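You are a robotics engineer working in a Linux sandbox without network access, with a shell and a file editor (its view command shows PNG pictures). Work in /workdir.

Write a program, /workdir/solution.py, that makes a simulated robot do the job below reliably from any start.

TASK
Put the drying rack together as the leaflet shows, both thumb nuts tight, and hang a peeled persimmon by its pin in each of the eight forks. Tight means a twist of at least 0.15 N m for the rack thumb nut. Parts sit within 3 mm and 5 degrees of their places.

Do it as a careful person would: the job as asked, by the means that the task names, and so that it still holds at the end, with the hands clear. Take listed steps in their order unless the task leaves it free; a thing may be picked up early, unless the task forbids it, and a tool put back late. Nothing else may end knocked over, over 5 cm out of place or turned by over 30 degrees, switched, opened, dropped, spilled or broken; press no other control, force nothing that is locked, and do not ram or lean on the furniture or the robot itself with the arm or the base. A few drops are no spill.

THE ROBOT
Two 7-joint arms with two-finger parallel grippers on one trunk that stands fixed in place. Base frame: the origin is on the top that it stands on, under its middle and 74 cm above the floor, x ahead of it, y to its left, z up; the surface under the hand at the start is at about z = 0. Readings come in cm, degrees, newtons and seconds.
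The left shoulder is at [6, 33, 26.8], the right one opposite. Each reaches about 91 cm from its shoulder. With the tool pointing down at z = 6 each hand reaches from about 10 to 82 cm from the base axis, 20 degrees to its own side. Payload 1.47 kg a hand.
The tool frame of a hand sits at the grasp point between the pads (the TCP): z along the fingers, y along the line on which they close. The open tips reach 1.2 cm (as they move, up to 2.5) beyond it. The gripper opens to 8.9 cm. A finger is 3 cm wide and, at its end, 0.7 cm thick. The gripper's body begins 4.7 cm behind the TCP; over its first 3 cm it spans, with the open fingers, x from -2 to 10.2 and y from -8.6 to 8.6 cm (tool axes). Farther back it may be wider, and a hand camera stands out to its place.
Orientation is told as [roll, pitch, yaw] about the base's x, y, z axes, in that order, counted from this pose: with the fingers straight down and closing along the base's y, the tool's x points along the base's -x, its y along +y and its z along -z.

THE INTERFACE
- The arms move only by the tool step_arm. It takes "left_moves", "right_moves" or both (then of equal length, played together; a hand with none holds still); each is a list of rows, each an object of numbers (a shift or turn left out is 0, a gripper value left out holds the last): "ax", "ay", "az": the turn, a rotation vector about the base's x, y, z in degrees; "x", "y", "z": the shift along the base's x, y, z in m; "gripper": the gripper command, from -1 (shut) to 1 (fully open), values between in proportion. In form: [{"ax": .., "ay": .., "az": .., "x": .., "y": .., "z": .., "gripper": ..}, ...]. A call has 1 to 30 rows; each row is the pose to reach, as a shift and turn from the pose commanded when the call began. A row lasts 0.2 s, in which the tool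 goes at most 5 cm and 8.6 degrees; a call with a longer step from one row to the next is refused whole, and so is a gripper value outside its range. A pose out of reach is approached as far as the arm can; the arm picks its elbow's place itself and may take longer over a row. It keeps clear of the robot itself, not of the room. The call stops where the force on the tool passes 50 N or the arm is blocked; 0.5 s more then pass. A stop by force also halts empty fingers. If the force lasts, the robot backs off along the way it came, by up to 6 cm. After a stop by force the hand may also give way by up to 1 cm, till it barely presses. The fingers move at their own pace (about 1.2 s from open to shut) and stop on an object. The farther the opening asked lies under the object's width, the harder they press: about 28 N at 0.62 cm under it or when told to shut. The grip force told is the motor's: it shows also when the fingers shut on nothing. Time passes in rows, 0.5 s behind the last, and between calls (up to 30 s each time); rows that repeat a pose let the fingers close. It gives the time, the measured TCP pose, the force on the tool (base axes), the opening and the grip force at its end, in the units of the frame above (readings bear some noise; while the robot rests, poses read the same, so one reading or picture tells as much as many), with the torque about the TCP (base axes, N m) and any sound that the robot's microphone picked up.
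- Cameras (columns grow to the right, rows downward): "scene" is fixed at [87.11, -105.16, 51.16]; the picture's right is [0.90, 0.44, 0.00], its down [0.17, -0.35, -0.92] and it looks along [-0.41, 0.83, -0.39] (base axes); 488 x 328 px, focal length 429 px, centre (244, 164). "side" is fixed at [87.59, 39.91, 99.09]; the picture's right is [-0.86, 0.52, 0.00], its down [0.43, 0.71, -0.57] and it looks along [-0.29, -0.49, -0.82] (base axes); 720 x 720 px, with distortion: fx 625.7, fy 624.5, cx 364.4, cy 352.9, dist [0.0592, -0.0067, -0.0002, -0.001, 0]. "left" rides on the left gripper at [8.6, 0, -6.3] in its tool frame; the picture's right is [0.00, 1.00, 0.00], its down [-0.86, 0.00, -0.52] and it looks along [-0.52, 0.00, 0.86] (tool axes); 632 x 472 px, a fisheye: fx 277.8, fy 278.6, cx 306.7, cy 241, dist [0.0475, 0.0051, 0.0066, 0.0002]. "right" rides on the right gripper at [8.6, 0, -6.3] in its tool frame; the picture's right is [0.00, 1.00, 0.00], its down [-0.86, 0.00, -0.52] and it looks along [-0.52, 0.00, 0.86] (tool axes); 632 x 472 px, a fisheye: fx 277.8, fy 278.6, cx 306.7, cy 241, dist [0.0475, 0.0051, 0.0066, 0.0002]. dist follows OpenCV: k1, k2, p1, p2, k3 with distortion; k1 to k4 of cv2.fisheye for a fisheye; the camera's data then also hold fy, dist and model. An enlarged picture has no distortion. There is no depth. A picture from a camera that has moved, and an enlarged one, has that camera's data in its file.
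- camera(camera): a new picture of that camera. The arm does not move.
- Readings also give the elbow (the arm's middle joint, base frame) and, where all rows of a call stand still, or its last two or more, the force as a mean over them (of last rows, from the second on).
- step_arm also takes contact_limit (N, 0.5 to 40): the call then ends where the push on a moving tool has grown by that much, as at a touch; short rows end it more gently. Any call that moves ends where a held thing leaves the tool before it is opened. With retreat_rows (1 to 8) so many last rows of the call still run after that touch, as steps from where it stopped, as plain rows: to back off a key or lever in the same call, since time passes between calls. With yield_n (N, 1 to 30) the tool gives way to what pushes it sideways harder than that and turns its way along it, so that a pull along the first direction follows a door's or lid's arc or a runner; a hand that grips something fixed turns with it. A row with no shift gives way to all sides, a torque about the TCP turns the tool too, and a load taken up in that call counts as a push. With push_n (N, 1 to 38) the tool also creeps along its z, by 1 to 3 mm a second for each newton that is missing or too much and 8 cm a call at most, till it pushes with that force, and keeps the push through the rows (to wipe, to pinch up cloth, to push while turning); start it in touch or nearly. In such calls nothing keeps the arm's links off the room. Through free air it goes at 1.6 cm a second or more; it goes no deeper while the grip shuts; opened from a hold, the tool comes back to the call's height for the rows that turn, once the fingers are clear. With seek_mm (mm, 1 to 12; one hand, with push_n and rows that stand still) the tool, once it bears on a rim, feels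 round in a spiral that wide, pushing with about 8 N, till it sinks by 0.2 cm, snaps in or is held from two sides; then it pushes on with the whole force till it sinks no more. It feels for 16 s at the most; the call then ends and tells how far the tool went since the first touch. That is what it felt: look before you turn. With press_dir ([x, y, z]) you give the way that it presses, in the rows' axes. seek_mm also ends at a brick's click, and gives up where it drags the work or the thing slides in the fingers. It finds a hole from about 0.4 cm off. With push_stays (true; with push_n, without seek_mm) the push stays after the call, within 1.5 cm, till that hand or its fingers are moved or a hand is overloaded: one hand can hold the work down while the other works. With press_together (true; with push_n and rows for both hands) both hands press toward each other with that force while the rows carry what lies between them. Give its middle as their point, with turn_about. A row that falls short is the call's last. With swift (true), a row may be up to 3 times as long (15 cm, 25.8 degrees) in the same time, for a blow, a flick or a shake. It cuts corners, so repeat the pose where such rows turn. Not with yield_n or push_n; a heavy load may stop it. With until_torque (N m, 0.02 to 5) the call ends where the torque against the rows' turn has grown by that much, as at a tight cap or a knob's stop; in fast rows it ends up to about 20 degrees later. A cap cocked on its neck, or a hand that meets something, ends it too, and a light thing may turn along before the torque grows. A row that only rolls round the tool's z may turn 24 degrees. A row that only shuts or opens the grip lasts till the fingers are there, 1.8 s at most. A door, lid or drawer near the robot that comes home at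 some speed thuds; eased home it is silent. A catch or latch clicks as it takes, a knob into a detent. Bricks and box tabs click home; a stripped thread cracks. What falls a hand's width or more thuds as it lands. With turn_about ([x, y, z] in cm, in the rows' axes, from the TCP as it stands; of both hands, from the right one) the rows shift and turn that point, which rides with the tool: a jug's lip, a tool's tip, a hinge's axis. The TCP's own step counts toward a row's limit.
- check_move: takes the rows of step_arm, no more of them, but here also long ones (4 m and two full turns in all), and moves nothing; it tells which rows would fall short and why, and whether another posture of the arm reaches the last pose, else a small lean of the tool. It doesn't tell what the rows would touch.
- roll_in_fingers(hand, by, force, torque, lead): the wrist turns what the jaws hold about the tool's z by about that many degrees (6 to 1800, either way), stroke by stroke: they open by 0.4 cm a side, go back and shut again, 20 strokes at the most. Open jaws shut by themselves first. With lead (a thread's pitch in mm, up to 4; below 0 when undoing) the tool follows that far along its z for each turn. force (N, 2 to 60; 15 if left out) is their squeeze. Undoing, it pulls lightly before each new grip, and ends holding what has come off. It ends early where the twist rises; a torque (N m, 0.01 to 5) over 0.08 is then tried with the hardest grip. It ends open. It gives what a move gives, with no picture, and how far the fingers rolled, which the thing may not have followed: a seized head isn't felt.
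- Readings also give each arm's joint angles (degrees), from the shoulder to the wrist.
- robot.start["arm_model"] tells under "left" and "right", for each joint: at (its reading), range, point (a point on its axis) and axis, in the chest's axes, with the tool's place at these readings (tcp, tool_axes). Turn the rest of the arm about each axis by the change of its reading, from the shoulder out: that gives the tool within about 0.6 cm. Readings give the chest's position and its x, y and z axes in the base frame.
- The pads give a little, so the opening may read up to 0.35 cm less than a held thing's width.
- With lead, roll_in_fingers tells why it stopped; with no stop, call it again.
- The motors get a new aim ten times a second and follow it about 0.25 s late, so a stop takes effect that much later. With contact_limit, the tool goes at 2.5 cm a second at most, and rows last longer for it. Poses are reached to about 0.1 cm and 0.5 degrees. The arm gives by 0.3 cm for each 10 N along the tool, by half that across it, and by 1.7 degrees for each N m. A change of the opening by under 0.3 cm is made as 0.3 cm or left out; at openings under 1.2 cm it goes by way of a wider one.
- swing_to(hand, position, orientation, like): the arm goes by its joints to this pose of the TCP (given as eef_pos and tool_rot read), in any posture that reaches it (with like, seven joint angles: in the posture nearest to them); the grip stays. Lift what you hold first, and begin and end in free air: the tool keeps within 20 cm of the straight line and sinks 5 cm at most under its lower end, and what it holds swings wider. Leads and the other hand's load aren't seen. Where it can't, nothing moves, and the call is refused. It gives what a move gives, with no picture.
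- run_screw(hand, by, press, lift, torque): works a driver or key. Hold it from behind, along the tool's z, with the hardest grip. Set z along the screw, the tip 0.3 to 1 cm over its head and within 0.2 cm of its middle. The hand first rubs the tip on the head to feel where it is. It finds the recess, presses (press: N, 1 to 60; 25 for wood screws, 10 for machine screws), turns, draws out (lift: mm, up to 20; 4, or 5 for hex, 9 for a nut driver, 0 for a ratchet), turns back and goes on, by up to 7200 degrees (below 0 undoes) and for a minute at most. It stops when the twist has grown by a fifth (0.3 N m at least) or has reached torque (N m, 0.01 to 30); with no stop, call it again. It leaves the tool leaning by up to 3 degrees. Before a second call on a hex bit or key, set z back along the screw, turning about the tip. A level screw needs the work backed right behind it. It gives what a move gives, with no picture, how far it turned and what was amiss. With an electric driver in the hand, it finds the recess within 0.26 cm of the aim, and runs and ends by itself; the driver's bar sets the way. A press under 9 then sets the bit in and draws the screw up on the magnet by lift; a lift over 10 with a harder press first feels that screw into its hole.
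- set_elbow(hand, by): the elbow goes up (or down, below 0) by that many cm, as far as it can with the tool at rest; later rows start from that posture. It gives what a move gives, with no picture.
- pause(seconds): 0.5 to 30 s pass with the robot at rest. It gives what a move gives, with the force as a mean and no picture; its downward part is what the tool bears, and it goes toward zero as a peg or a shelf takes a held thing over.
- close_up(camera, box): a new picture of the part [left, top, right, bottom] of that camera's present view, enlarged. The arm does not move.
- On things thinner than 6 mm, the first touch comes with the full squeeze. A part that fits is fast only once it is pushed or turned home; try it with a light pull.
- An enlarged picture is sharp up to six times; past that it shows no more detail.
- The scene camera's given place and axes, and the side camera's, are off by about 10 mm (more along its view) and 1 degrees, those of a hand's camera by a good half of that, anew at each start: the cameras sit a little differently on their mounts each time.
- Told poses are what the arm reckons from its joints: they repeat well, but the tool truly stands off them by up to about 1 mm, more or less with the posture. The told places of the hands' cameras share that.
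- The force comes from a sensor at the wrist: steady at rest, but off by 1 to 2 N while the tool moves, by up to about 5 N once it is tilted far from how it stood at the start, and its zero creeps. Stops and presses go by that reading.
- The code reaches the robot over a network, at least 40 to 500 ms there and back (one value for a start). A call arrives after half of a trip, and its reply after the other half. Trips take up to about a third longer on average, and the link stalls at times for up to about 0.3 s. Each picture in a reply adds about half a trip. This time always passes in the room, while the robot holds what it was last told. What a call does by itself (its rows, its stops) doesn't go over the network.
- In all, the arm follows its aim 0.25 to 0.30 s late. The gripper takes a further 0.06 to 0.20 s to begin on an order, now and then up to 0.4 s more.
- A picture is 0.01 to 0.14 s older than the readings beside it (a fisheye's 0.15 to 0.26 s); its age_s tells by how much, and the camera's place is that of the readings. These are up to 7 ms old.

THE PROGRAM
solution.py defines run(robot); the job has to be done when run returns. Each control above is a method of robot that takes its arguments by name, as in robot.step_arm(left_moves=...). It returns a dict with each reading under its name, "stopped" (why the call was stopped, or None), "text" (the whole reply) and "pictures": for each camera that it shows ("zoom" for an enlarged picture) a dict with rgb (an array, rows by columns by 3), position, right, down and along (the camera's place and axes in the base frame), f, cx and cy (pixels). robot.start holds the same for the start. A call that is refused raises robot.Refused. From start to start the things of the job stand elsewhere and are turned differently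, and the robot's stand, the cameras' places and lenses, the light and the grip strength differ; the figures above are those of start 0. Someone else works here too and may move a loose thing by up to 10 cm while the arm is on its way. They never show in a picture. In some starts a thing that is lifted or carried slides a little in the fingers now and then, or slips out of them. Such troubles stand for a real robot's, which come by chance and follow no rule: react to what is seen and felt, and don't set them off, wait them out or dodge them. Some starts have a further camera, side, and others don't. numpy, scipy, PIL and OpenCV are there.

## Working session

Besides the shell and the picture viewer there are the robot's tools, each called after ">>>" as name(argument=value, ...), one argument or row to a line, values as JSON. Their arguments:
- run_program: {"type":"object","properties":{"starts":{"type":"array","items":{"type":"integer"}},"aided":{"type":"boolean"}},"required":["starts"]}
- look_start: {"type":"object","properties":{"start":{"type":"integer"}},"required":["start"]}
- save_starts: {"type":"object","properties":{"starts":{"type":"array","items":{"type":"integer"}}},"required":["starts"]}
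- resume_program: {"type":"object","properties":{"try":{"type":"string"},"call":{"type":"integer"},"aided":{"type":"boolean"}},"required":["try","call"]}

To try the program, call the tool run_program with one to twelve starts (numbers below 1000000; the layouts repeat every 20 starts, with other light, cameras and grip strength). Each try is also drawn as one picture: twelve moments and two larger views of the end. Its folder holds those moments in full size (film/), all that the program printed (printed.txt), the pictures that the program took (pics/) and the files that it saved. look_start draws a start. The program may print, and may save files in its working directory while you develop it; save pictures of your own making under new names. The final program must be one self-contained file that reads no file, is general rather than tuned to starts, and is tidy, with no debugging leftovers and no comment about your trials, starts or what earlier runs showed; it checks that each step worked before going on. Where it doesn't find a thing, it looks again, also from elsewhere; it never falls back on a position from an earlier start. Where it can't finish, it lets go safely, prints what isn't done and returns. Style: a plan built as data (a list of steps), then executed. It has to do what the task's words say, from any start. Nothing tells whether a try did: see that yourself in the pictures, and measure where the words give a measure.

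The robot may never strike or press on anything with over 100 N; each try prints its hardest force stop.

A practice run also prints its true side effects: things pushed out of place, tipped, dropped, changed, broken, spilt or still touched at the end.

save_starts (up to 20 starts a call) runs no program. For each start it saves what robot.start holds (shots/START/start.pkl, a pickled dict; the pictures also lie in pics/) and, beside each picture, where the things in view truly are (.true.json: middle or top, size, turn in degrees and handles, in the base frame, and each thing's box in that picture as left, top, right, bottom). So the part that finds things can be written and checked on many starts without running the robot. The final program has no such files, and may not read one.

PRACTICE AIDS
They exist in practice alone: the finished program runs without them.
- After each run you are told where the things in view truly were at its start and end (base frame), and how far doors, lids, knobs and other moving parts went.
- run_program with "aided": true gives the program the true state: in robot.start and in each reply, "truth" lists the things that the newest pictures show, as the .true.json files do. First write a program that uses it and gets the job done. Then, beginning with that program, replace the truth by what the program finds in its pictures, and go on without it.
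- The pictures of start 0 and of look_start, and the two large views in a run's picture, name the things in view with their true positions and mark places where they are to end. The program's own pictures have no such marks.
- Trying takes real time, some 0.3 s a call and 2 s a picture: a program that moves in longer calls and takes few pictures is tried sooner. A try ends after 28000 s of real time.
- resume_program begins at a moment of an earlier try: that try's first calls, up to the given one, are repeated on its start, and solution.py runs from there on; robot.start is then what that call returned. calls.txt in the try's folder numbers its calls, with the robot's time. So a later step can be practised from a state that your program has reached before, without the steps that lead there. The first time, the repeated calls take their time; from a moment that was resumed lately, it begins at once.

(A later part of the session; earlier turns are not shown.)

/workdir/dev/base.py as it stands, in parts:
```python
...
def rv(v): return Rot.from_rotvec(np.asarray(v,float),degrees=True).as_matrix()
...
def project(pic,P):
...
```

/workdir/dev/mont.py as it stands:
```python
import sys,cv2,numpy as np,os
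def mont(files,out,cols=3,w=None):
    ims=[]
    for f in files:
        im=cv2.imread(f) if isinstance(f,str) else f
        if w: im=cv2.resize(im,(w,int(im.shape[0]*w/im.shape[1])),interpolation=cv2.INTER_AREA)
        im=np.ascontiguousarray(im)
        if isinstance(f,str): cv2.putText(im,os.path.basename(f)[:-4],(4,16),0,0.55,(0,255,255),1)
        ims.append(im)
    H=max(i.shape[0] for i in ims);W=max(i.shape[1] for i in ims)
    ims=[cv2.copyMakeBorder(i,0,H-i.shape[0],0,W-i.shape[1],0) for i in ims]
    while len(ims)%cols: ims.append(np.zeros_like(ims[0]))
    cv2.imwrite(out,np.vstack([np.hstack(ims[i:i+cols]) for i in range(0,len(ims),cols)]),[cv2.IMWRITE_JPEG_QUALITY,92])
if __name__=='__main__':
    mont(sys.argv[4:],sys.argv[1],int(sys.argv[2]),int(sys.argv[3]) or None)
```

```bash
cd /workdir && cat > dev/off.py <<'E'
import sys; sys.path.insert(0,'/workdir/dev')
from base import *
from mont import mont
from scipy.optimize import least_squares
def load(run):
    import glob
    L=pickle.load(open(glob.glob(f'/workdir/runs/{run:03d}_*/log.pkl')[0],'rb'))
    out=[]
    for n,c,r,st in L:
        p=dict(list(r['pictures'].values())[0]); p['cam']=c; p['n']=n; p['st']=st; p['zoom']='zoom' in r['pictures']; out.append(p)
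    return out
def corr(p,x):
    A=np.stack([p['right'],p['down'],p['along']],1); U,_,V=np.linalg.svd(A); A=U@V
    q=dict(p); q['position']=p['position']+A@x[:3]; B=A@rv(x[3:]); q['right'],q['down'],q['along']=B.T; return q
def rect(p,c,yaw,z,w,h,s):
    X,Y=np.meshgrid(np.arange(-w/2,w/2,1/s),np.arange(h/2,-h/2,-1/s))
    a=math.radians(yaw); P=np.stack([c[0]+X*math.cos(a)-Y*math.sin(a),c[1]+X*math.sin(a)+Y*math.cos(a),np.full_like(X,z)],-1)
    u=project(p,P).astype(np.float32)
    return cv2.remap(p['rgb'],u[...,0]-0.5,u[...,1]-0.5,cv2.INTER_LINEAR)[:,:,::-1].copy()
E
cat > /tmp/a.py <<'E'
import sys; sys.path.insert(0,'/workdir/dev')
from off import *
L=load(5)
def heads(p):
    im=p['rgb'].astype(np.float32); mn=im.min(2); mx=im.max(2)
    m=((mn>130)&(mx-mn<0.2*mx)).astype(np.uint8)
    r=0.8*p['f']/25
    m=cv2.morphologyEx(m,cv2.MORPH_OPEN,cv2.getStructuringElement(cv2.MORPH_ELLIPSE,(int(r*.8)|1,)*2))
    n,lab,st,c=cv2.connectedComponentsWithStats(m)
    return c[1:],st[1:,4]
for h,P in (('left',[[62.7,15.5,6.8],[54.2,15.4,6.8],[66.8,-21.9,6.3],[53.5,-29.8,6.8]]),('right',[[62.5,-46.2,6.8],[62.5,-38,6.8],[53.5,-46.2,6.8],[53.5,-38,6.8],[53.5,-29.8,6.8],[66.8,-21.9,6.3]])):
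  P=np.array(P); obs=[]
  for p in L:
    if p['cam']!=h: continue
    c,a=heads(p)
    if not len(c): continue
    for j,Q in enumerate(P):
        u=project(p,Q); d=np.linalg.norm(Q-p['position']); k=np.linalg.norm(c-u,axis=1).argmin()
        r=0.8*p['f']/d
        if np.linalg.norm(c[k]-u)<r*2.5 and 0.6<a[k]/(3.14*r*r)<2.5 and (c[k]>2*r).all() and c[k][0]<p['rgb'].shape[1]-2*r and c[k][1]<p['rgb'].shape[0]-2*r and d<42: obs.append((p,j,c[k],d/p['f']))
  for off in (0,0.5):
   for zo in (0,1):
    O=[o for o in obs if o[0]['zoom']==zo]
    def res(x):
        Q=P+x[6:].reshape(-1,3)
        return np.concatenate([(project(corr(p,x[:6]),Q[j])-off-u)*s for p,j,u,s in O]+[x[6:]*0.02])
    r=least_squares(res,np.zeros(6+P.size),loss='soft_l1',f_scale=0.03)
    print(h,off,zo,len(O),r.x[:6].round(2),'rms',np.sqrt(np.mean(r.fun[:2*len(O)]**2)).round(3)); print(r.x[6:].reshape(-1,3).round(2).tolist())
E
python3 /tmp/a.py
```

```text
left 0 0 22 [-0.4  -0.26 -0.24  0.09  0.04  0.17] rms 0.024
[[0.03, -0.02, 0.1], [0.04, 0.01, 0.09], [0.08, -0.04, 0.13], [0.1, 0.01, 0.06]]
left 0 1 16 [-0.36 -0.22 -0.27  0.21 -0.14  0.17] rms 0.02
[[0.08, -0.08, 0.08], [0.03, -0.01, 0.11], [0.04, -0.03, 0.06], [0.0, 0.0, 0.0]]
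left 0.5 0 22 [-0.41 -0.29 -0.24  0.15 -0.04  0.17] rms 0.024
[[0.04, -0.02, 0.1], [0.04, 0.01, 0.09], [0.08, -0.05, 0.12], [0.09, 0.03, 0.07]]
left 0.5 1 16 [-0.36 -0.22 -0.27  0.28 -0.2   0.18] rms 0.019
[[0.06, -0.07, 0.1], [0.03, -0.02, 0.11], [0.03, -0.03, 0.06], [0.0, 0.0, 0.0]]
right 0 0 21 [-0.   -0.13  1.04  0.59  0.    0.09] rms 0.023
[[-0.38, 0.08, 0.36], [-0.28, -0.1, 0.29], [-0.15, 0.09, 0.25], [-0.09, -0.08, 0.16], [0.0, -0.22, 0.16], [-0.44, -0.57, 0.6]]
right 0 1 18 [-0.16 -0.21  1.35  0.71  0.2   0.23] rms 0.012
[[-0.45, 0.1, 0.22], [-0.38, -0.13, 0.17], [-0.18, 0.14, 0.14], [-0.14, -0.08, 0.13], [-0.07, -0.29, 0.11], [0.0, 0.0, 0.0]]
right 0.5 0 21 [-0.   -0.15  1.03  0.66 -0.12  0.15] rms 0.024
[[-0.38, 0.05, 0.35], [-0.27, -0.12, 0.29], [-0.15, 0.08, 0.25], [-0.09, -0.09, 0.15], [0.02, -0.22, 0.16], [-0.42, -0.6, 0.64]]
right 0.5 1 18 [-0.19 -0.23  1.32  0.73  0.23  0.18] rms 0.012
[[-0.43, 0.1, 0.22], [-0.37, -0.12, 0.18], [-0.17, 0.13, 0.14], [-0.13, -0.07, 0.13], [-0.08, -0.28, 0.11], [0.0, 0.0, 0.0]]
```

```bash
cd /workdir && cat > /tmp/a.py <<'E'
import sys; sys.path.insert(0,'/workdir/dev')
from off import *
L=load(5); X=np.array([-0.38,-0.25,-0.22,0.2,-0.12,0.17])
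by={p['n']:p for p in L}
def grid(im,w,h,s,st=1):
    for x in np.arange(-int(w/2),int(w/2)+.01,st):
        u=int(round((x+w/2)*s)); im[:8,u:u+1]=(0,255,255); im[::4,u:u+1]=(0,200,200)
        if abs(x%2)<1e-6 or s>60: cv2.putText(im,f'{x:g}',(u+2,20),0,0.4,(0,255,255),1)
    for y in np.arange(-int(h/2),int(h/2)+.01,st):
        u=int(round((h/2-y)*s)); im[u:u+1,::4]=(0,200,200)
        cv2.putText(im,f'{y:g}',(2,u-2),0,0.4,(0,255,255),1)
    return im
print([(p['n'],p['zoom']) for p in L if p['cam']=='left'])
a=grid(rect(corr(by[9],X),[51.85,-4.5],176,2.0,30,17,50),30,17,50)
b=grid(rect(corr(by[35],X),[52.03,27.4],1,3.1,30,14,50),30,14,50)
cv2.imwrite('/tmp/v/m.jpg',np.vstack([a,b]))
E
python3 /tmp/a.py
```

```text
[(8, False), (9, True), (10, True), (11, True), (13, False), (14, True), (15, True), (16, True), (18, False), (19, True), (20, True), (21, True), (24, False), (25, True), (26, True), (27, True), (29, False), (30, True), (31, True), (32, True), (34, False), (35, True), (36, True), (37, True), (38, True), (40, False), (41, True), (42, True), (43, True), (44, True), (46, False), (47, True), (48, True), (49, True), (50, True), (53, False), (54, True), (55, True), (56, True), (57, True), (59, False), (60, True), (61, True), (62, True), (63, True)]
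```

View /tmp/v/m.jpg

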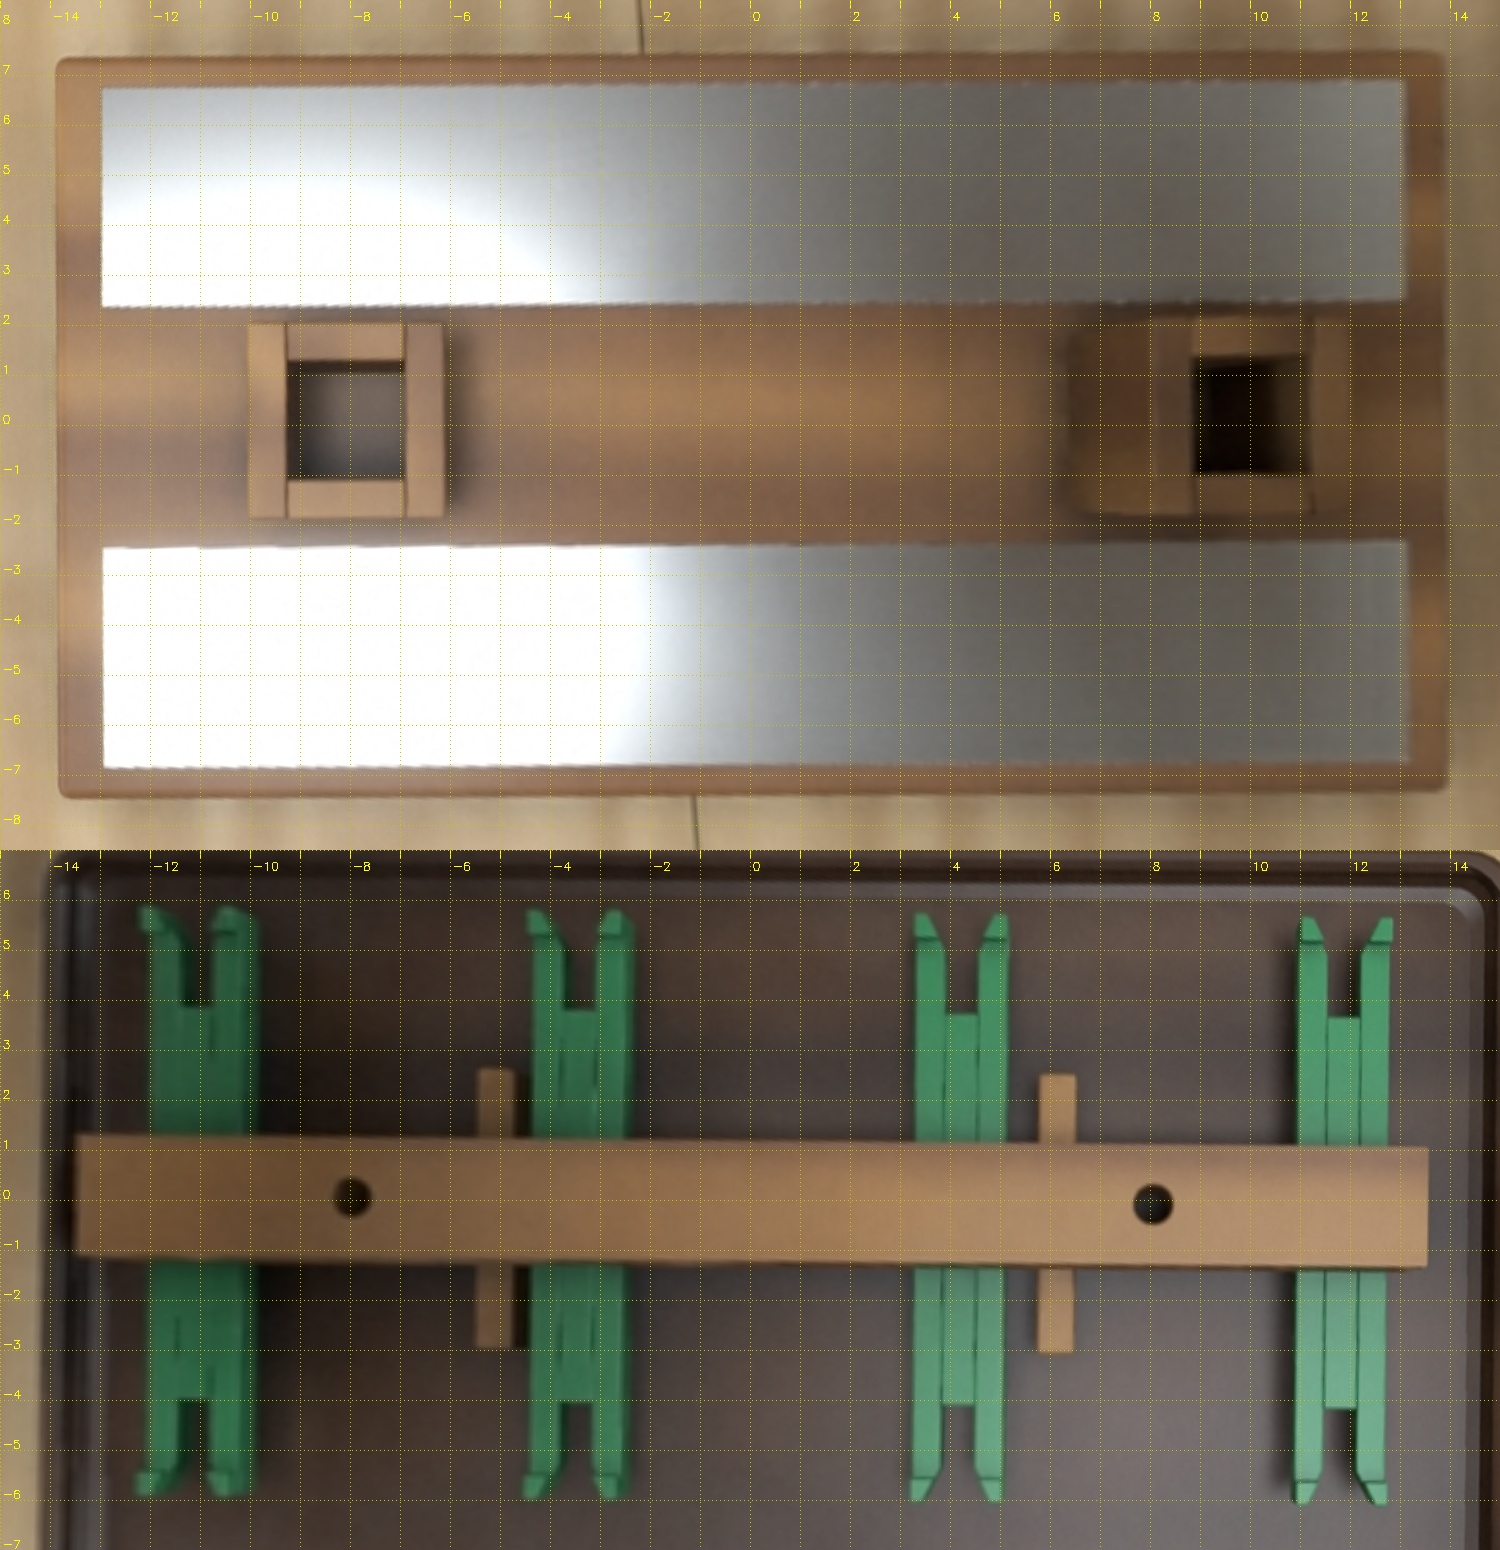

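```bash
cd /workdir && mkdir -p src && cat > src/10_geometry.py <<'E'
# ------------------------------------------------------------------ geometry

UP = np.array([0.0, 0.0, 1.0])
TOOL_DOWN = np.diag([-1.0, 1.0, -1.0])


def vec(*values):
    return np.array(values, float)


def unit(v):
    v = np.asarray(v, float)
    return v / (np.linalg.norm(v, axis=-1, keepdims=True) + 1e-12)


def norm(v):
    return float(np.linalg.norm(v))


def wrap(angle, period=360.0):
    return (angle + period / 2) % period - period / 2


def turn(rotvec):
    """Rotation matrix of a rotation vector in degrees."""
    return Rotation.from_rotvec(np.asarray(rotvec, float), degrees=True).as_matrix()


def rotvec_of(matrix):
    return Rotation.from_matrix(matrix).as_rotvec(degrees=True)


def spin(angle):
    return turn([0.0, 0.0, angle])


def heading(v):
    return math.degrees(math.atan2(v[1], v[0]))


def bearing(angle):
    return vec(math.cos(math.radians(angle)), math.sin(math.radians(angle)), 0.0)


def between(a, b):
    """Rotation vector of the shortest turn that takes direction a to direction b."""
    axis = np.cross(a, b)
    angle = math.degrees(math.atan2(norm(axis), float(np.dot(a, b))))
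    if norm(axis) < 1e-9:
        axis = np.cross(a, [0.6, 0.8, 0.0])
    return unit(axis) * angle


class Pose:
    """A rigid placement: axes R and origin p."""

    def __init__(self, p=(0.0, 0.0, 0.0), R=None):
        self.p = np.array(p, float)
        self.R = np.eye(3) if R is None else np.array(R, float)

    def __matmul__(self, other):
        return Pose(self.at(other.p), self.R @ other.R)

    def inverse(self):
        return Pose(-self.R.T @ self.p, self.R.T)

    def at(self, points):
        return np.asarray(points, float) @ self.R.T + self.p

    def local(self, points):
        return (np.asarray(points, float) - self.p) @ self.R

    def shifted(self, shift):
        return Pose(self.p + shift, self.R)

    def nudged(self, twist):
        """Shifted by twist[:3] and turned about its own origin by twist[3:]."""
        return Pose(self.p + twist[:3], turn(twist[3:]) @ self.R)

    def offset_from(self, other):
        return np.concatenate([self.p - other.p, rotvec_of(self.R @ other.R.T)])

    @property
    def yaw(self):
        return heading(self.R[:, 0])

    @property
    def tilt(self):
        return math.degrees(math.acos(float(np.clip(self.R[2, 2], -1.0, 1.0))))


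def level(x, y, z, yaw=0.0):
    return Pose((x, y, z), spin(yaw))


E
cat > src/20_shapes.py <<'E'
# -------------------------------------------------------------------- shapes

def ring(radius, corners, phase=0.0):
    angles = np.radians(phase + np.arange(corners) * 360.0 / corners)
    return radius * np.stack([np.cos(angles), np.sin(angles)], 1)


def oblong(x0, x1, y0, y1):
    return np.array([[x0, y0], [x1, y0], [x1, y1], [x0, y1]], float)


def square(half):
    return oblong(-half, half, -half, half)


class Shape:
    """A part as convex blocks that hide things, and edge samples that can be matched in a picture."""

    def __init__(self, spacing):
        self.spacing = spacing
        self.blocks = []
        self.rows = []

    def edge(self, a, b, face, other, crease=True, weight=1.0):
        """An edge between two faces; one that is no crease shows only as an outline."""
        a, b = np.asarray(a, float), np.asarray(b, float)
        count = max(1, round(norm(b - a) / self.spacing))
        for share in (np.arange(count) + 0.5) / count:
            self.rows.append([*(a + share * (b - a)), *unit(b - a), *face, *other, crease, weight])

    def line(self, polygon, z, weight=1.0, face=UP, closed=True):
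        """An outline that lies flat in a level face."""
        corners = [vec(x, y, z) for x, y in polygon]
        for a, b in zip(corners, corners[1:] + corners[:1] if closed else corners[1:]):
            self.edge(a, b, face, face, True, weight)

    def block(self, corners):
        planes = np.unique(ConvexHull(corners).equations.round(6), axis=0)
        self.blocks.append(planes)

    def prism(self, polygon, z0, z1, top=1.0, bottom=1.0, sides=1.0, creases=True):
        """An upright convex prism; top, bottom and sides weigh its edges."""
        low = np.array([[x, y, z0] for x, y in polygon])
        high = low + (z1 - z0) * UP
        self.block(np.vstack([low, high]))
        normals = unit(np.cross(np.roll(low, -1, 0) - low, UP))
        for i, normal in enumerate(normals):
            j = (i + 1) % len(low)
            if top:
                self.edge(high[i], high[j], UP, normal, creases, top)
            if bottom:
                self.edge(low[i], low[j], -UP, normal, creases, bottom)
            if sides:
                self.edge(low[j], high[j], normal, normals[j], False, sides)

    def lathe(self, profile, corners, weight=1.0):
        """A convex body of revolution from (radius, height) pairs, seen by its outline."""
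        rings = np.array([[[x, y, z] for x, y in ring(r, corners)] for r, z in profile])
        self.block(rings.reshape(-1, 3))
        ahead = np.roll(rings, -1, 1)
        sides = unit(np.cross(ahead[:-1] - rings[:-1], rings[1:] - rings[:-1]))
        faces = [np.tile(-UP, (corners, 1)), *sides, np.tile(UP, (corners, 1))]
        for k, i in itertools.product(range(len(profile)), range(corners)):
            self.edge(rings[k, i], ahead[k, i], faces[k][i], faces[k + 1][i], False, weight)
            if k + 1 < len(profile):
                self.edge(rings[k, i], rings[k + 1, i], sides[k, i - 1], sides[k, i], False, weight)

    def done(self):
        table = np.array(self.rows, float).reshape(-1, 14)
        self.points, self.tangents = table[:, 0:3], table[:, 3:6]
        self.face, self.other = table[:, 6:9], table[:, 9:12]
        self.crease, self.weight = table[:, 12] > 0, table[:, 13]
        return self

    def hides(self, eye, points, margin):
        """Which sight lines from the eye to the points pass through a block grown by margin."""
        hidden = np.zeros(len(points), bool)
        for planes in self.blocks:
            start = planes[:, :3] @ eye + planes[:, 3] - margin
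            rate = (points - eye) @ planes[:, :3].T
            share = -start / np.where(np.abs(rate) < 1e-9, 1e-9, rate)
            enter = np.where(rate < 0, share, 0.0).max(1)
            leave = np.where(rate >= 0, share, 1.0).min(1)
            hidden |= np.maximum(enter, 0.0) < np.minimum(leave, 1.0)
        return hidden

    def visible(self, eye):
        sight = unit(eye - self.points)
        first, second = (self.face * sight).sum(1), (self.other * sight).sum(1)
        shown = np.where(self.crease, np.maximum(first, second) > 0, first * second < 0)
        shown &= np.abs((self.tangents * sight).sum(1)) < 0.97
        index = np.flatnonzero(shown)
        return index[~self.hides(eye, self.points[index], -0.02)]


E
cat > src/30_views.py <<'E'
# ------------------------------------------------------- pictures and fitting

class Lens:
    """How a camera sits off its told place: a shift and a turn in its own axes."""

    def __init__(self):
        self.offset = Pose()


class View:
    """One picture with its camera, and the things that stand in the way in it."""

    def __init__(self, picture, lens, screens=()):
        self.rgb = np.asarray(picture["rgb"])
        axes = np.stack([picture["right"], picture["down"], picture["along"]], 1)
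        left, _, right = np.linalg.svd(axes)
        self.told = Pose(picture["position"], left @ right)
        self.lens = lens
        self.screens = list(screens)
        self.focal = vec(picture["f"], picture.get("fy", picture["f"]))
        self.centre = vec(picture["cx"], picture["cy"]) - 0.5
        self.size = vec(self.rgb.shape[1], self.rgb.shape[0])
        self.model = picture.get("model")
        self.dist = picture.get("dist")
        self.smoothed = {}

    @property
    def eye(self):
        return self.told @ self.lens.offset

    def bent(self, angle):
        k, square_ = self.dist, angle * angle
        return angle * (1 + square_ * (k[0] + square_ * (k[1] + square_ * (k[2] + square_ * k[3]))))

    def project(self, points):
        q = self.eye.local(points)
        if self.model == "fisheye":
            radius = np.hypot(q[..., 0], q[..., 1]) + 1e-9
            flat = q[..., :2] * (self.bent(np.arctan2(radius, q[..., 2])) / radius)[..., None]
        else:
            flat = q[..., :2] / np.maximum(q[..., 2:], 1e-3)
            if self.model == "radial":
                r2 = (flat ** 2).sum(-1, keepdims=True).clip(0, 2)
                flat = flat * (1 + r2 * (self.dist[0] + r2 * self.dist[1]))
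        return self.centre + self.focal * flat

    def rays(self, pixels):
        flat = (np.asarray(pixels, float) - self.centre) / self.focal
        radius = np.linalg.norm(flat, axis=-1, keepdims=True) + 1e-9
        if self.model == "fisheye":
            angles = np.linspace(0.0, 1.5, 300)
            angle = np.interp(radius, self.bent(angles), angles)
        else:
            angle = np.arctan(radius)
        return np.concatenate([flat / radius * np.sin(angle), np.cos(angle)], -1) @ self.eye.R.T

    def on_level(self, pixels, z):
        rays, eye = self.rays(pixels), self.eye.p
        return eye + rays * (z - eye[2]) / np.minimum(rays[..., 2:], -1e-3)

    def shows(self, points, border=3.0):
        pixels = self.project(points)
        inside = ((pixels > border) & (pixels < self.size - 1 - border)).all(-1)
        ahead = unit(self.eye.local(points))[..., 2]
        return inside & (ahead > 0.52)

    def clear(self, points, margin=0.15):
        """Which points are in the picture with no screen in front of them."""
        free = self.shows(points)
        for shape, pose in self.screens:
            index = np.flatnonzero(free)
            free[index] = ~shape.hides(pose.local(self.eye.p), pose.local(points[index]), margin)
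        return free

    def sample(self, image, points):
        pixels = self.project(points).astype(np.float32)
        return cv2.remap(image, pixels[..., 0], pixels[..., 1], cv2.INTER_LINEAR, borderMode=cv2.BORDER_REPLICATE)

    def smooth(self, sigma):
        sigma = 0.7 * 1.5 ** max(0, round(math.log(max(sigma, 0.1) / 0.7, 1.5)))
        if sigma not in self.smoothed:
            self.smoothed[sigma] = cv2.GaussianBlur(self.rgb.astype(np.float32), (0, 0), sigma)
        return self.smoothed[sigma], sigma


class Traces:
    """The contrast across each visible edge sample of a placed shape, up to span to either side."""

    STEPS = 24

    def __init__(self, view, shape, pose, span):
        eye = view.eye
        index = shape.visible(pose.local(eye.p))
        self.index = index = index[view.clear(pose.at(shape.points[index]))]
        self.view, self.shape, self.span = view, shape, span
        self.points = pose.at(shape.points[index])
        self.tangents = shape.tangents[index] @ pose.R.T
        self.across = unit(np.cross(self.tangents, self.points - eye.p))
        self.weight = shape.weight[index]
        self.step = span / self.STEPS
        self.contrast = np.zeros((len(index), 2 * self.STEPS + 1))
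        if len(index):
            self.measure(view.focal[0] / np.median(np.linalg.norm(self.points - eye.p, axis=1)))

    def measure(self, scale):
        image, sigma = self.view.smooth(0.8 * self.step * scale)
        lag = max(1, round(sigma / scale / self.step))
        offsets = np.arange(-self.STEPS - lag, self.STEPS + lag + 1) * self.step
        lines = self.points[:, None] + offsets[:, None] * self.across[:, None]
        slide = 0.2 * self.shape.spacing * self.tangents[:, None]
        colour = sum(self.view.sample(image, lines + k * slide) for k in (-1, 0, 1)) / 3
        change = np.linalg.norm(colour[:, 2 * lag:] - colour[:, :-2 * lag], axis=2)
        self.contrast = change / (30.0 + np.linalg.norm(colour, axis=2).mean(1, keepdims=True))

    def rates(self, origin):
        """How far each sample moves across its edge for a twist about origin."""
        lever = np.cross(self.points - origin, self.across) * math.radians(1.0)
        return np.hstack([self.across, lever])

    def planes(self):
        """For each sample on an edge: its place in the shape, its sight plane, its weight."""
        c, offsets = self.contrast, np.arange(-self.STEPS, self.STEPS + 1) * self.step
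        peak = np.zeros_like(c, bool)
        peak[:, 1:-1] = (c[:, 1:-1] >= c[:, :-2]) & (c[:, 1:-1] > c[:, 2:]) & (c[:, 1:-1] > FAINT_EDGE)
        merit = peak * c / (c + CLEAR_EDGE) * np.exp(-(offsets / self.span) ** 2)
        rows = np.flatnonzero(peak.any(1))
        best = merit[rows].argmax(1)
        before, here, after = c[rows, best - 1], c[rows, best], c[rows, best + 1]
        shift = offsets[best] + self.step * 0.5 * (before - after) / (before - 2 * here + after - 1e-9)
        eye = self.view.eye
        normals = unit(np.cross(self.tangents[rows], self.points[rows] + shift[:, None] * self.across[rows] - eye.p))
        return self.shape.points[self.index[rows]], normals @ eye.R, self.weight[rows] * here / (here + CLEAR_EDGE)


FAINT_EDGE, CLEAR_EDGE = 0.025, 0.08


def search(shape, pose, views, moves, span):
    """The best of a grid of poses. moves lists (twist of one step, steps to either side)."""
    counts = np.stack(np.meshgrid(*[np.arange(-n, n + 1) for _, n in moves]), -1).reshape(-1, len(moves))
    twists = counts @ np.array([twist for twist, _ in moves], float)
    score, total = np.zeros(len(twists)), 1e-6
    for view in views:
        traces = Traces(view, shape, pose, span)
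        merit = traces.contrast / (traces.contrast + CLEAR_EDGE)
        merit = np.pad(merit - merit.mean(1, keepdims=True), ((0, 0), (1, 1)))
        columns = np.rint(twists @ traces.rates(pose.p).T / traces.step).astype(int) + Traces.STEPS + 1
        score += merit[np.arange(len(merit)), columns.clip(0, merit.shape[1] - 1)] @ traces.weight
        total += traces.weight.sum()
    best = score.argmax()
    return pose.nudged(twists[best]), score[best] / total


def adjust(sightings, pose, prior, stiffness, scale, lens=None):
    """Robust least squares on sight planes, for the pose and, if given, the lens's offset."""
    size = 12 if lens else 6
    for _ in range(4):
        normal, pull = np.zeros((size, size)), np.zeros(size)
        normal[:6, :6] += stiffness
        pull[:6] -= stiffness @ pose.offset_from(prior)
        for view, (points, planes, weight) in sightings:
            eye, world = view.eye, pose.at(points)
            seen, across = eye.local(world), planes @ eye.R.T
            miss = (seen * planes).sum(1)
            weight = weight * np.clip(1 - (miss / scale) ** 2, 0, 1) ** 2 / EDGE_NOISE ** 2
            rates = [across, np.cross(world - pose.p, across) * math.radians(1.0)]
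            if lens:
                rates += [-planes, -np.cross(seen, planes) * math.radians(1.0)]
            rates = np.hstack(rates)
            normal += rates.T @ (rates * weight[:, None])
            pull -= rates.T @ (miss * weight)
        if lens:
            normal[6:, 6:] += np.eye(6) / MOUNT_ERROR ** 2
            pull[6:] -= lens.offset.offset_from(Pose()) / MOUNT_ERROR ** 2
        change = np.linalg.solve(normal, pull)
        pose = pose.nudged(change[:6])
        if lens:
            lens.offset = lens.offset @ Pose(change[6:9], turn(change[9:]))
    return pose


EDGE_NOISE, MOUNT_ERROR = 0.06, 0.5


def leeway(shift, turning, axes=None):
    """Stiffness of a prior from the deviations that it allows along and about three axes."""
    stiffness = np.diag(1.0 / np.concatenate([np.broadcast_to(shift, 3), np.broadcast_to(turning, 3)]) ** 2)
    frame = np.kron(np.eye(2), np.eye(3) if axes is None else axes)
    return frame @ stiffness @ frame.T


def fit(shape, pose, views, stiffness, spans=(0.3, 0.18, 0.12), prior=None):
    """The pose that lays the shape's edges on the pictures' edges."""
    prior = prior or pose
    for span in spans:
        sightings = [(view, Traces(view, shape, pose, span).planes()) for view in views]
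        pose = adjust(sightings, pose, prior, stiffness, span)
    return pose


def support(shape, pose, view, within=0.06):
    """The share of the shape's visible edges that the picture shows within that distance."""
    traces = Traces(view, shape, pose, 2.5 * within)
    if len(traces.index) < 8:
        return 0.0
    points, planes, weight = traces.planes()
    miss = (view.eye.local(pose.at(points)) * planes).sum(1)
    return float(weight[np.abs(miss) < within].sum() / traces.weight.sum())


E
cat > src/00_head.py <<'E'
"""Builds the persimmon drying rack and hangs eight persimmons in it.

Lengths are in cm and angles in degrees, in the robot's base frame unless said otherwise.
"""

import itertools
import math

import cv2
import numpy as np
from scipy.spatial import ConvexHull
from scipy.spatial.transform import Rotation

E
cat > dev/lib.py <<'E'
import glob,pickle,sys,os
sys.path.insert(0,'/workdir/dev')
for _f in sorted(glob.glob('/workdir/src/*.py')):
    exec(compile(open(_f).read(),_f,'exec'))
from mont import mont
np.set_printoptions(suppress=True,precision=3,linewidth=200)
def loadlog(run):
    L=pickle.load(open(glob.glob(f'/workdir/runs/{run:03d}_*/log.pkl')[0],'rb')); out={}
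    for n,c,r,st in L:
        p=dict(list(r['pictures'].values())[0]); p['cam']=c; p['n']=n; p['st']=st; p['zoom']='zoom' in r['pictures']; p['truth']=r.get('truth'); out[n]=p
    return out
def draw(view,items,im=None,sc=1):
    if im is None: im=cv2.resize(view.rgb[:,:,::-1],None,fx=sc,fy=sc,interpolation=cv2.INTER_CUBIC).copy()
    for shape,pose in items:
        i=shape.visible(pose.local(view.eye.p)); P=pose.at(shape.points[i]); P=P[view.clear(P)]
        for u in (view.project(P)+0.5)*sc-0.5: cv2.circle(im,(int(round(u[0]*16)),int(round(u[1]*16))),14,(255,255,0),-1,cv2.LINE_AA,4)
    return im
E
cat > /tmp/a.py <<'E'
exec(open('/workdir/dev/lib.py').read())
L=loadlog(5)
def base_shape(zs=2.0,sx=13,y0=2.4,y1=6.8,si=1.05,so=1.75,zt=4.8,px=8):
    s=Shape(0.5)
    s.prism(oblong(-14,14,-7.5,7.5),0,zs-0.03,top=0,bottom=0,sides=0)
    for k in (-1,1):
        s.line(oblong(-sx,sx,k*y0,k*y1),zs)
        s.prism(square(so)+[k*px,0],zs,zt,top=0,bottom=0,sides=0)
        s.line(square(si)+[k*px,0],zt,2)
    return s.done()
lens=Lens(); lens.offset=Pose([-0.38,-0.25,-0.22],turn([0.2,-0.12,0.17]))
B=base_shape(); pose=level(51.85,-4.5,0,176.2)
for ids in ((9,14,19,25,30),(8,13,18,24,29)):
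  V=[View(L[n],lens) for n in ids]
  for span in (0.4,0.25,0.15,0.12):
    S=[(v,Traces(v,B,pose,span).planes()) for v in V]
    pose=adjust(S,pose,level(*pose.p[:2],0,pose.yaw),leeway([9,9,0.01],[0.01,0.01,9]),span,lens)
  print(pose.p,pose.yaw,lens.offset.offset_from(Pose()))
  for v in V:
    q=fit(B,pose,[v],leeway(9,9)); q2=fit(B,pose,[v],leeway([9,9,.001],[.001,.001,9]))
    print('  ',q.offset_from(pose),round(support(B,q,v),2),q2.offset_from(pose)[[0,1,5]],round(support(B,q2,v),2))
E
python3 /tmp/a.py
```

```text
[51.805 -4.527 -0.002] 175.82035360225626 [-0.393 -0.222 -0.183  0.345 -0.225  0.654]
   [ 0.016  0.012  0.017  0.018  0.011 -0.008] 0.73 [ 0.015  0.012 -0.008] 0.73
   [ 0.005  0.013 -0.023  0.128  0.089 -0.025] 0.73 [ 0.001  0.004 -0.051] 0.73
   [0.003 0.002 0.013 0.063 0.113 0.035] 0.76 [0.007 0.001 0.017] 0.76
   [-0.025 -0.014 -0.039 -0.229 -0.039 -0.008] 0.71 [-0.024  0.003 -0.023] 0.72
   [-0.005 -0.009  0.021  0.183 -0.129  0.023] 0.75 [-0.003 -0.015  0.024] 0.74
[51.805 -4.518 -0.003] 175.6455148479731 [-0.347 -0.209 -0.191  0.329 -0.309  0.785]
   [ 0.013  0.03   0.002  0.015 -0.004 -0.009] 0.68 [ 0.014  0.029 -0.015] 0.68
   [-0.006 -0.001 -0.008  0.028  0.121  0.002] 0.68 [-0.008 -0.003 -0.03 ] 0.69
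   [0.012 0.002 0.021 0.038 0.088 0.017] 0.73 [0.014 0.003 0.015] 0.72
   [-0.01  -0.014 -0.027 -0.1   -0.014 -0.011] 0.68 [-0.011 -0.002 -0.02 ] 0.67
   [-0.015 -0.015  0.019  0.295  0.004  0.015] 0.73 [-0.01  -0.024  0.015] 0.72
```

```bash
cd /workdir && cat >> dev/lib.py <<'E'
def paramfit(build,par,free,pose,V,spans=(0.3,0.2,0.12,0.1),dof=(0,1,5)):
    from scipy.optimize import least_squares
    from scipy.spatial import cKDTree
    par=dict(par)
    for span in spans:
        s=build(**par); T=cKDTree(s.points); S=[]
        for v in V:
            p,n,w=Traces(v,s,pose,span).planes()
            if len(p): S.append((v,T.query(p)[1],n,w))
        D=[]
        for k in free:
            for e in (1e-4,-1e-4):
                q=build(**{**par,k:par[k]+e})
                if len(q.points)==len(s.points): D.append((q.points-s.points)/e); break
        D=np.array(D)
        def tw(x):
            t=np.zeros(6); t[list(dof)]=x[:len(dof)]; return t
        def res(x):
            P=pose.nudged(tw(x)).at(s.points+np.tensordot(x[len(dof):],D,1))
            return np.concatenate([(v.eye.local(P[i])*n).sum(1)*np.sqrt(w) for v,i,n,w in S]+[x*0.01])
        r=least_squares(res,np.zeros(len(dof)+len(free)),loss='cauchy',f_scale=0.025)
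        pose=pose.nudged(tw(r.x))
        for k,d in zip(free,r.x[len(dof):]): par[k]+=d
    print({k:round(float(par[k]),3) for k in free},pose.p,round(pose.yaw,2),'med',np.median(abs(r.fun)).round(4),len(r.fun))
    return par,pose
E
cat > /tmp/a.py <<'E'
exec(open('/workdir/dev/lib.py').read())
L=loadlog(5)
def base_shape(zs,sx,y0,y1,si,so,zt,px,bx,by,zb):
    s=Shape(0.3)
    s.prism(oblong(-bx,bx,-by,by),0,zb,top=0.5,bottom=0,sides=0)
    for k in (-1,1):
        s.line(oblong(-sx,sx,k*y0,k*y1),zs)
        s.prism(square(so)+[k*px,0],zs,zt,top=1,bottom=0,sides=1)
        s.line(square(si)+[k*px,0],zt,2)
    return s.done()
lens=Lens(); lens.offset=Pose([-0.39,-0.23,-0.19],turn([0.3,-0.17,0.45]))
par=dict(zs=2.0,sx=13,y0=2.4,y1=6.8,si=1.05,so=1.75,zt=4.8,px=8,bx=13.95,by=7.45,zb=1.97)
B=base_shape(**par); pose=level(51.8,-4.5,0,176)
V=[View(L[n],lens) for n in (9,14,19,25,30,10,11,15,16,20,21,26,27,31,32)]
par,pose=paramfit(base_shape,par,list(par),pose,V,spans=(0.15,0.1,0.08))
def rail_shape(hx,hy,zt,r,px,f0,f1,fw,sw,s0,s1,ft,fb,tip,tw,lz,l0):
    s=Shape(0.2)
    s.prism(oblong(-hx,hx,-hy,hy),0,zt,bottom=0.5)
    for k in (-1,1):
        s.line(ring(r,16)+[k*px,0],zt,2)
        for x in (-f1,-f0,f0,f1):
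            flip=lambda P:(np.array(P,float)*k+[x,0])
            s.prism(flip(oblong(-fw,fw,hy,s0)),fb,ft,top=0,bottom=0,sides=0)
            s.line(flip([[-sw,s0],[sw,s0]]),ft,closed=False)
            for j in (-1,1):
                P=np.array([[sw,s0],[fw,s0],[fw,tip],[tw,tip],[sw,s1]])*[j,1]; P=P[::j]
                s.prism(flip(P),fb,ft,top=0,bottom=0,sides=0)
                for z,f in ((ft,UP),(fb,-UP)):
                  for a,b,nn in (([fw,hy+.3],[fw,l0],[1,0]),([sw,s0],[sw,l0],[-1,0]),([fw,tip],[tw,tip],[0,1]),([tw,tip],[sw,s1],[-.9,.44])):
                    top=(z==ft and nn[1]>0)
                    A,B_=flip(np.array([a,b])*[j,1]); s.edge([*A,lz if top else z],[*B_,lz if top else z],f,[nn[0]*j*k,nn[1]*k,0],z==ft)
                s.edge([*flip([j*(sw+.1),l0]),lz],[*flip([j*fw,l0]),lz],UP,[0,-k,0])
    return s.done()
par=dict(hx=13.5,hy=1.2,zt=1.6,r=0.4,px=8,f0=4,f1=12,fw=0.95,sw=0.33,s0=4.1,s1=5.4,ft=0.6,fb=0.0,tip=6.1,tw=0.7,lz=0.85,l0=5.6)
V=[View(L[n],lens) for n in (35,41,47,54,60,36,42,48,55,61)]
par,pose=paramfit(rail_shape,par,list(par),level(52.03,27.4,1.5,0.6),V)
R=rail_shape(**par)
mont([draw(V[i],[(R,pose)]) for i in (6,7,8)],'/tmp/v/m.jpg',3)
def nut_shape(r,z0,z1,h):
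    s=Shape(0.15); s.prism(ring(r,8),z0,z1); s.line(ring(h,16),z1); return s.done()
V=[View(L[n],lens) for n in (38,44,50,57,63)]
for yaw in (-91,):
  par=dict(r=1.4,z0=0.5,z1=1.9,h=0.3); par,pose=paramfit(nut_shape,par,list(par),level(47.7,14.1,0.5,yaw),V)
ims=[draw(V[i],[(nut_shape(**par),pose)]) for i in (3,)]
def fruit_shape(r,z0,z1,sr,zc,r1,r2,r3,r4,r5,h1,h2,h3,h4,h5):
    s=Shape(0.15); s.prism(ring(r,24),z0,z1,creases=False); s.prism(ring(sr,12),zc,z0,top=0,bottom=0)
    s.lathe([(r1,h1),(r2,h2),(r3,h3),(r4,h4),(r5,h5)],28); return s.done()
V=[View(L[n],lens) for n in (37,43,49,56,62)]
par=dict(r=.8,z0=6.1,z1=6.5,sr=.2,zc=4.8,r1=1.2,r2=2.3,r3=2.62,r4=2.3,r5=1.2,h1=0,h2=0.9,h3=2.3,h4=3.7,h5=4.5)
par,pose=paramfit(fruit_shape,par,['r','z0','z1','sr','r3','r4','h3'],level(54.2,15.4,0.5,0),V,dof=(0,1))
ims+=[draw(V[i],[(fruit_shape(**par),pose)]) for i in (2,3)]
mont(ims,'/tmp/v/m2.jpg',3)
cv2.imwrite('/tmp/v/m.jpg',np.vstack([cv2.imread('/tmp/v/m.jpg'),cv2.imread('/tmp/v/m2.jpg')]))
E
python3 /tmp/a.py
```

```text
{'zs': 2.042, 'sx': 12.998, 'y0': 2.411, 'y1': 6.786, 'si': 1.057, 'so': 1.735, 'zt': 4.781, 'px': 7.993, 'bx': 14.001, 'by': 7.499, 'zb': 1.785} [51.797 -4.528  0.   ] 176.02 med 0.0068 5788Traceback (most recent call last):
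  File "/tmp/a.py", line 36, in <module>
    par,pose=paramfit(rail_shape,par,list(par),level(52.03,27.4,1.5,0.6),V)
             ~~~~~~~~^^^^^^^^^^^^^^^^^^^^^^^^^^^^^^^^^^^^^^^^^^^^^^^^^^^^^^
  File "<string>", line 38, in paramfit
    return func(*args, **kwargs)
    vector_fun = VectorFunction(
        fun_wrapped,
    ...<6 lines>...
        workers=workers
    )
    self._update_fun()
    ~~~~~~~~~~~~~~~~^^
    self.f = self.fun_wrapped(xp_copy(self.x))
             ~~~~~~~~~~~~~~~~^^^^^^^^^^^^^^^^^
    return np.atleast_1d(self.fun(x))
                         ~~~~~~~~^^^
    return self.f(x, *self.args, **self.kwargs)
           ~~~~~~^^^^^^^^^^^^^^^^^^^^^^^^^^^^^^
  File "<string>", line 36, in res
    raise ValueError("shape-mismatch for sum")
ValueError: shape-mismatch for sum
```

View /tmp/v/m.jpg

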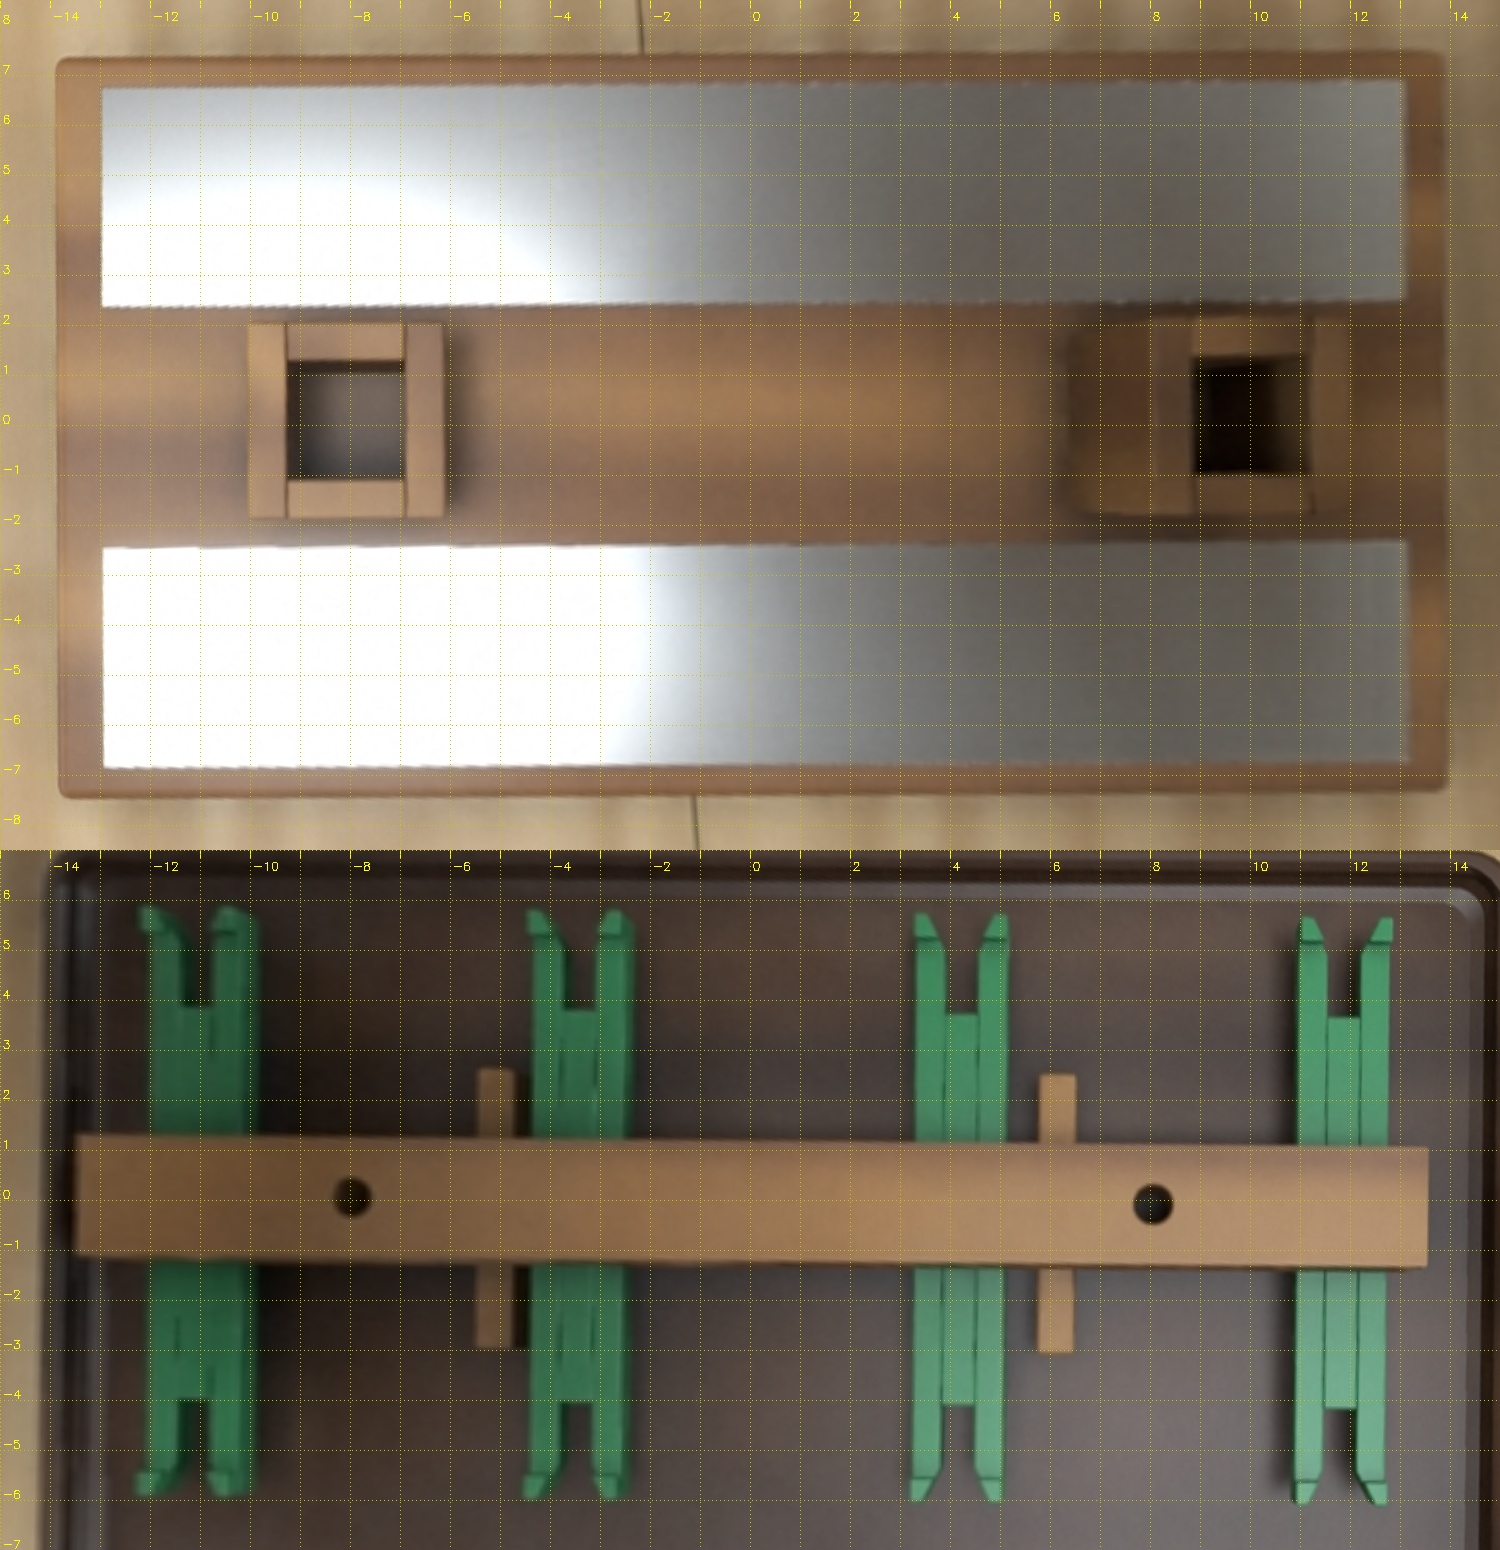

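```bash
cd /workdir && sed -i 's/Shape(0.2)/Shape(0.2137)/; s/Shape(0.15)/Shape(0.1537)/g' /tmp/a.py && rm /tmp/v/m.jpg && python3 /tmp/a.py
```

```text
{'zs': 2.042, 'sx': 12.998, 'y0': 2.411, 'y1': 6.786, 'si': 1.057, 'so': 1.735, 'zt': 4.781, 'px': 7.993, 'bx': 14.001, 'by': 7.499, 'zb': 1.785} [51.797 -4.528  0.   ] 176.02 med 0.0068 5788
{'hx': 13.449, 'hy': 1.195, 'zt': 1.654, 'r': 0.391, 'px': 7.978, 'f0': 3.997, 'f1': 11.981, 'fw': 0.945, 'sw': 0.357, 's0': 4.086, 's1': 5.396, 'ft': 0.52, 'fb': 0.099, 'tip': 6.069, 'tw': 0.697, 'lz': 0.769, 'l0': 5.627} [52.133 27.383  1.5  ] 0.22 med 0.0092 6359
{'r': 1.403, 'z0': 0.629, 'z1': 1.932, 'h': 0.337} [47.686 14.091  0.5  ] -91.25 med 0.0057 543
{'r': 0.791, 'z0': 6.222, 'z1': 6.48, 'sr': 0.21, 'r3': 2.623, 'r4': 2.278, 'h3': 2.56} [54.168 15.423  0.5  ] 0.0 med 0.0214 699
```

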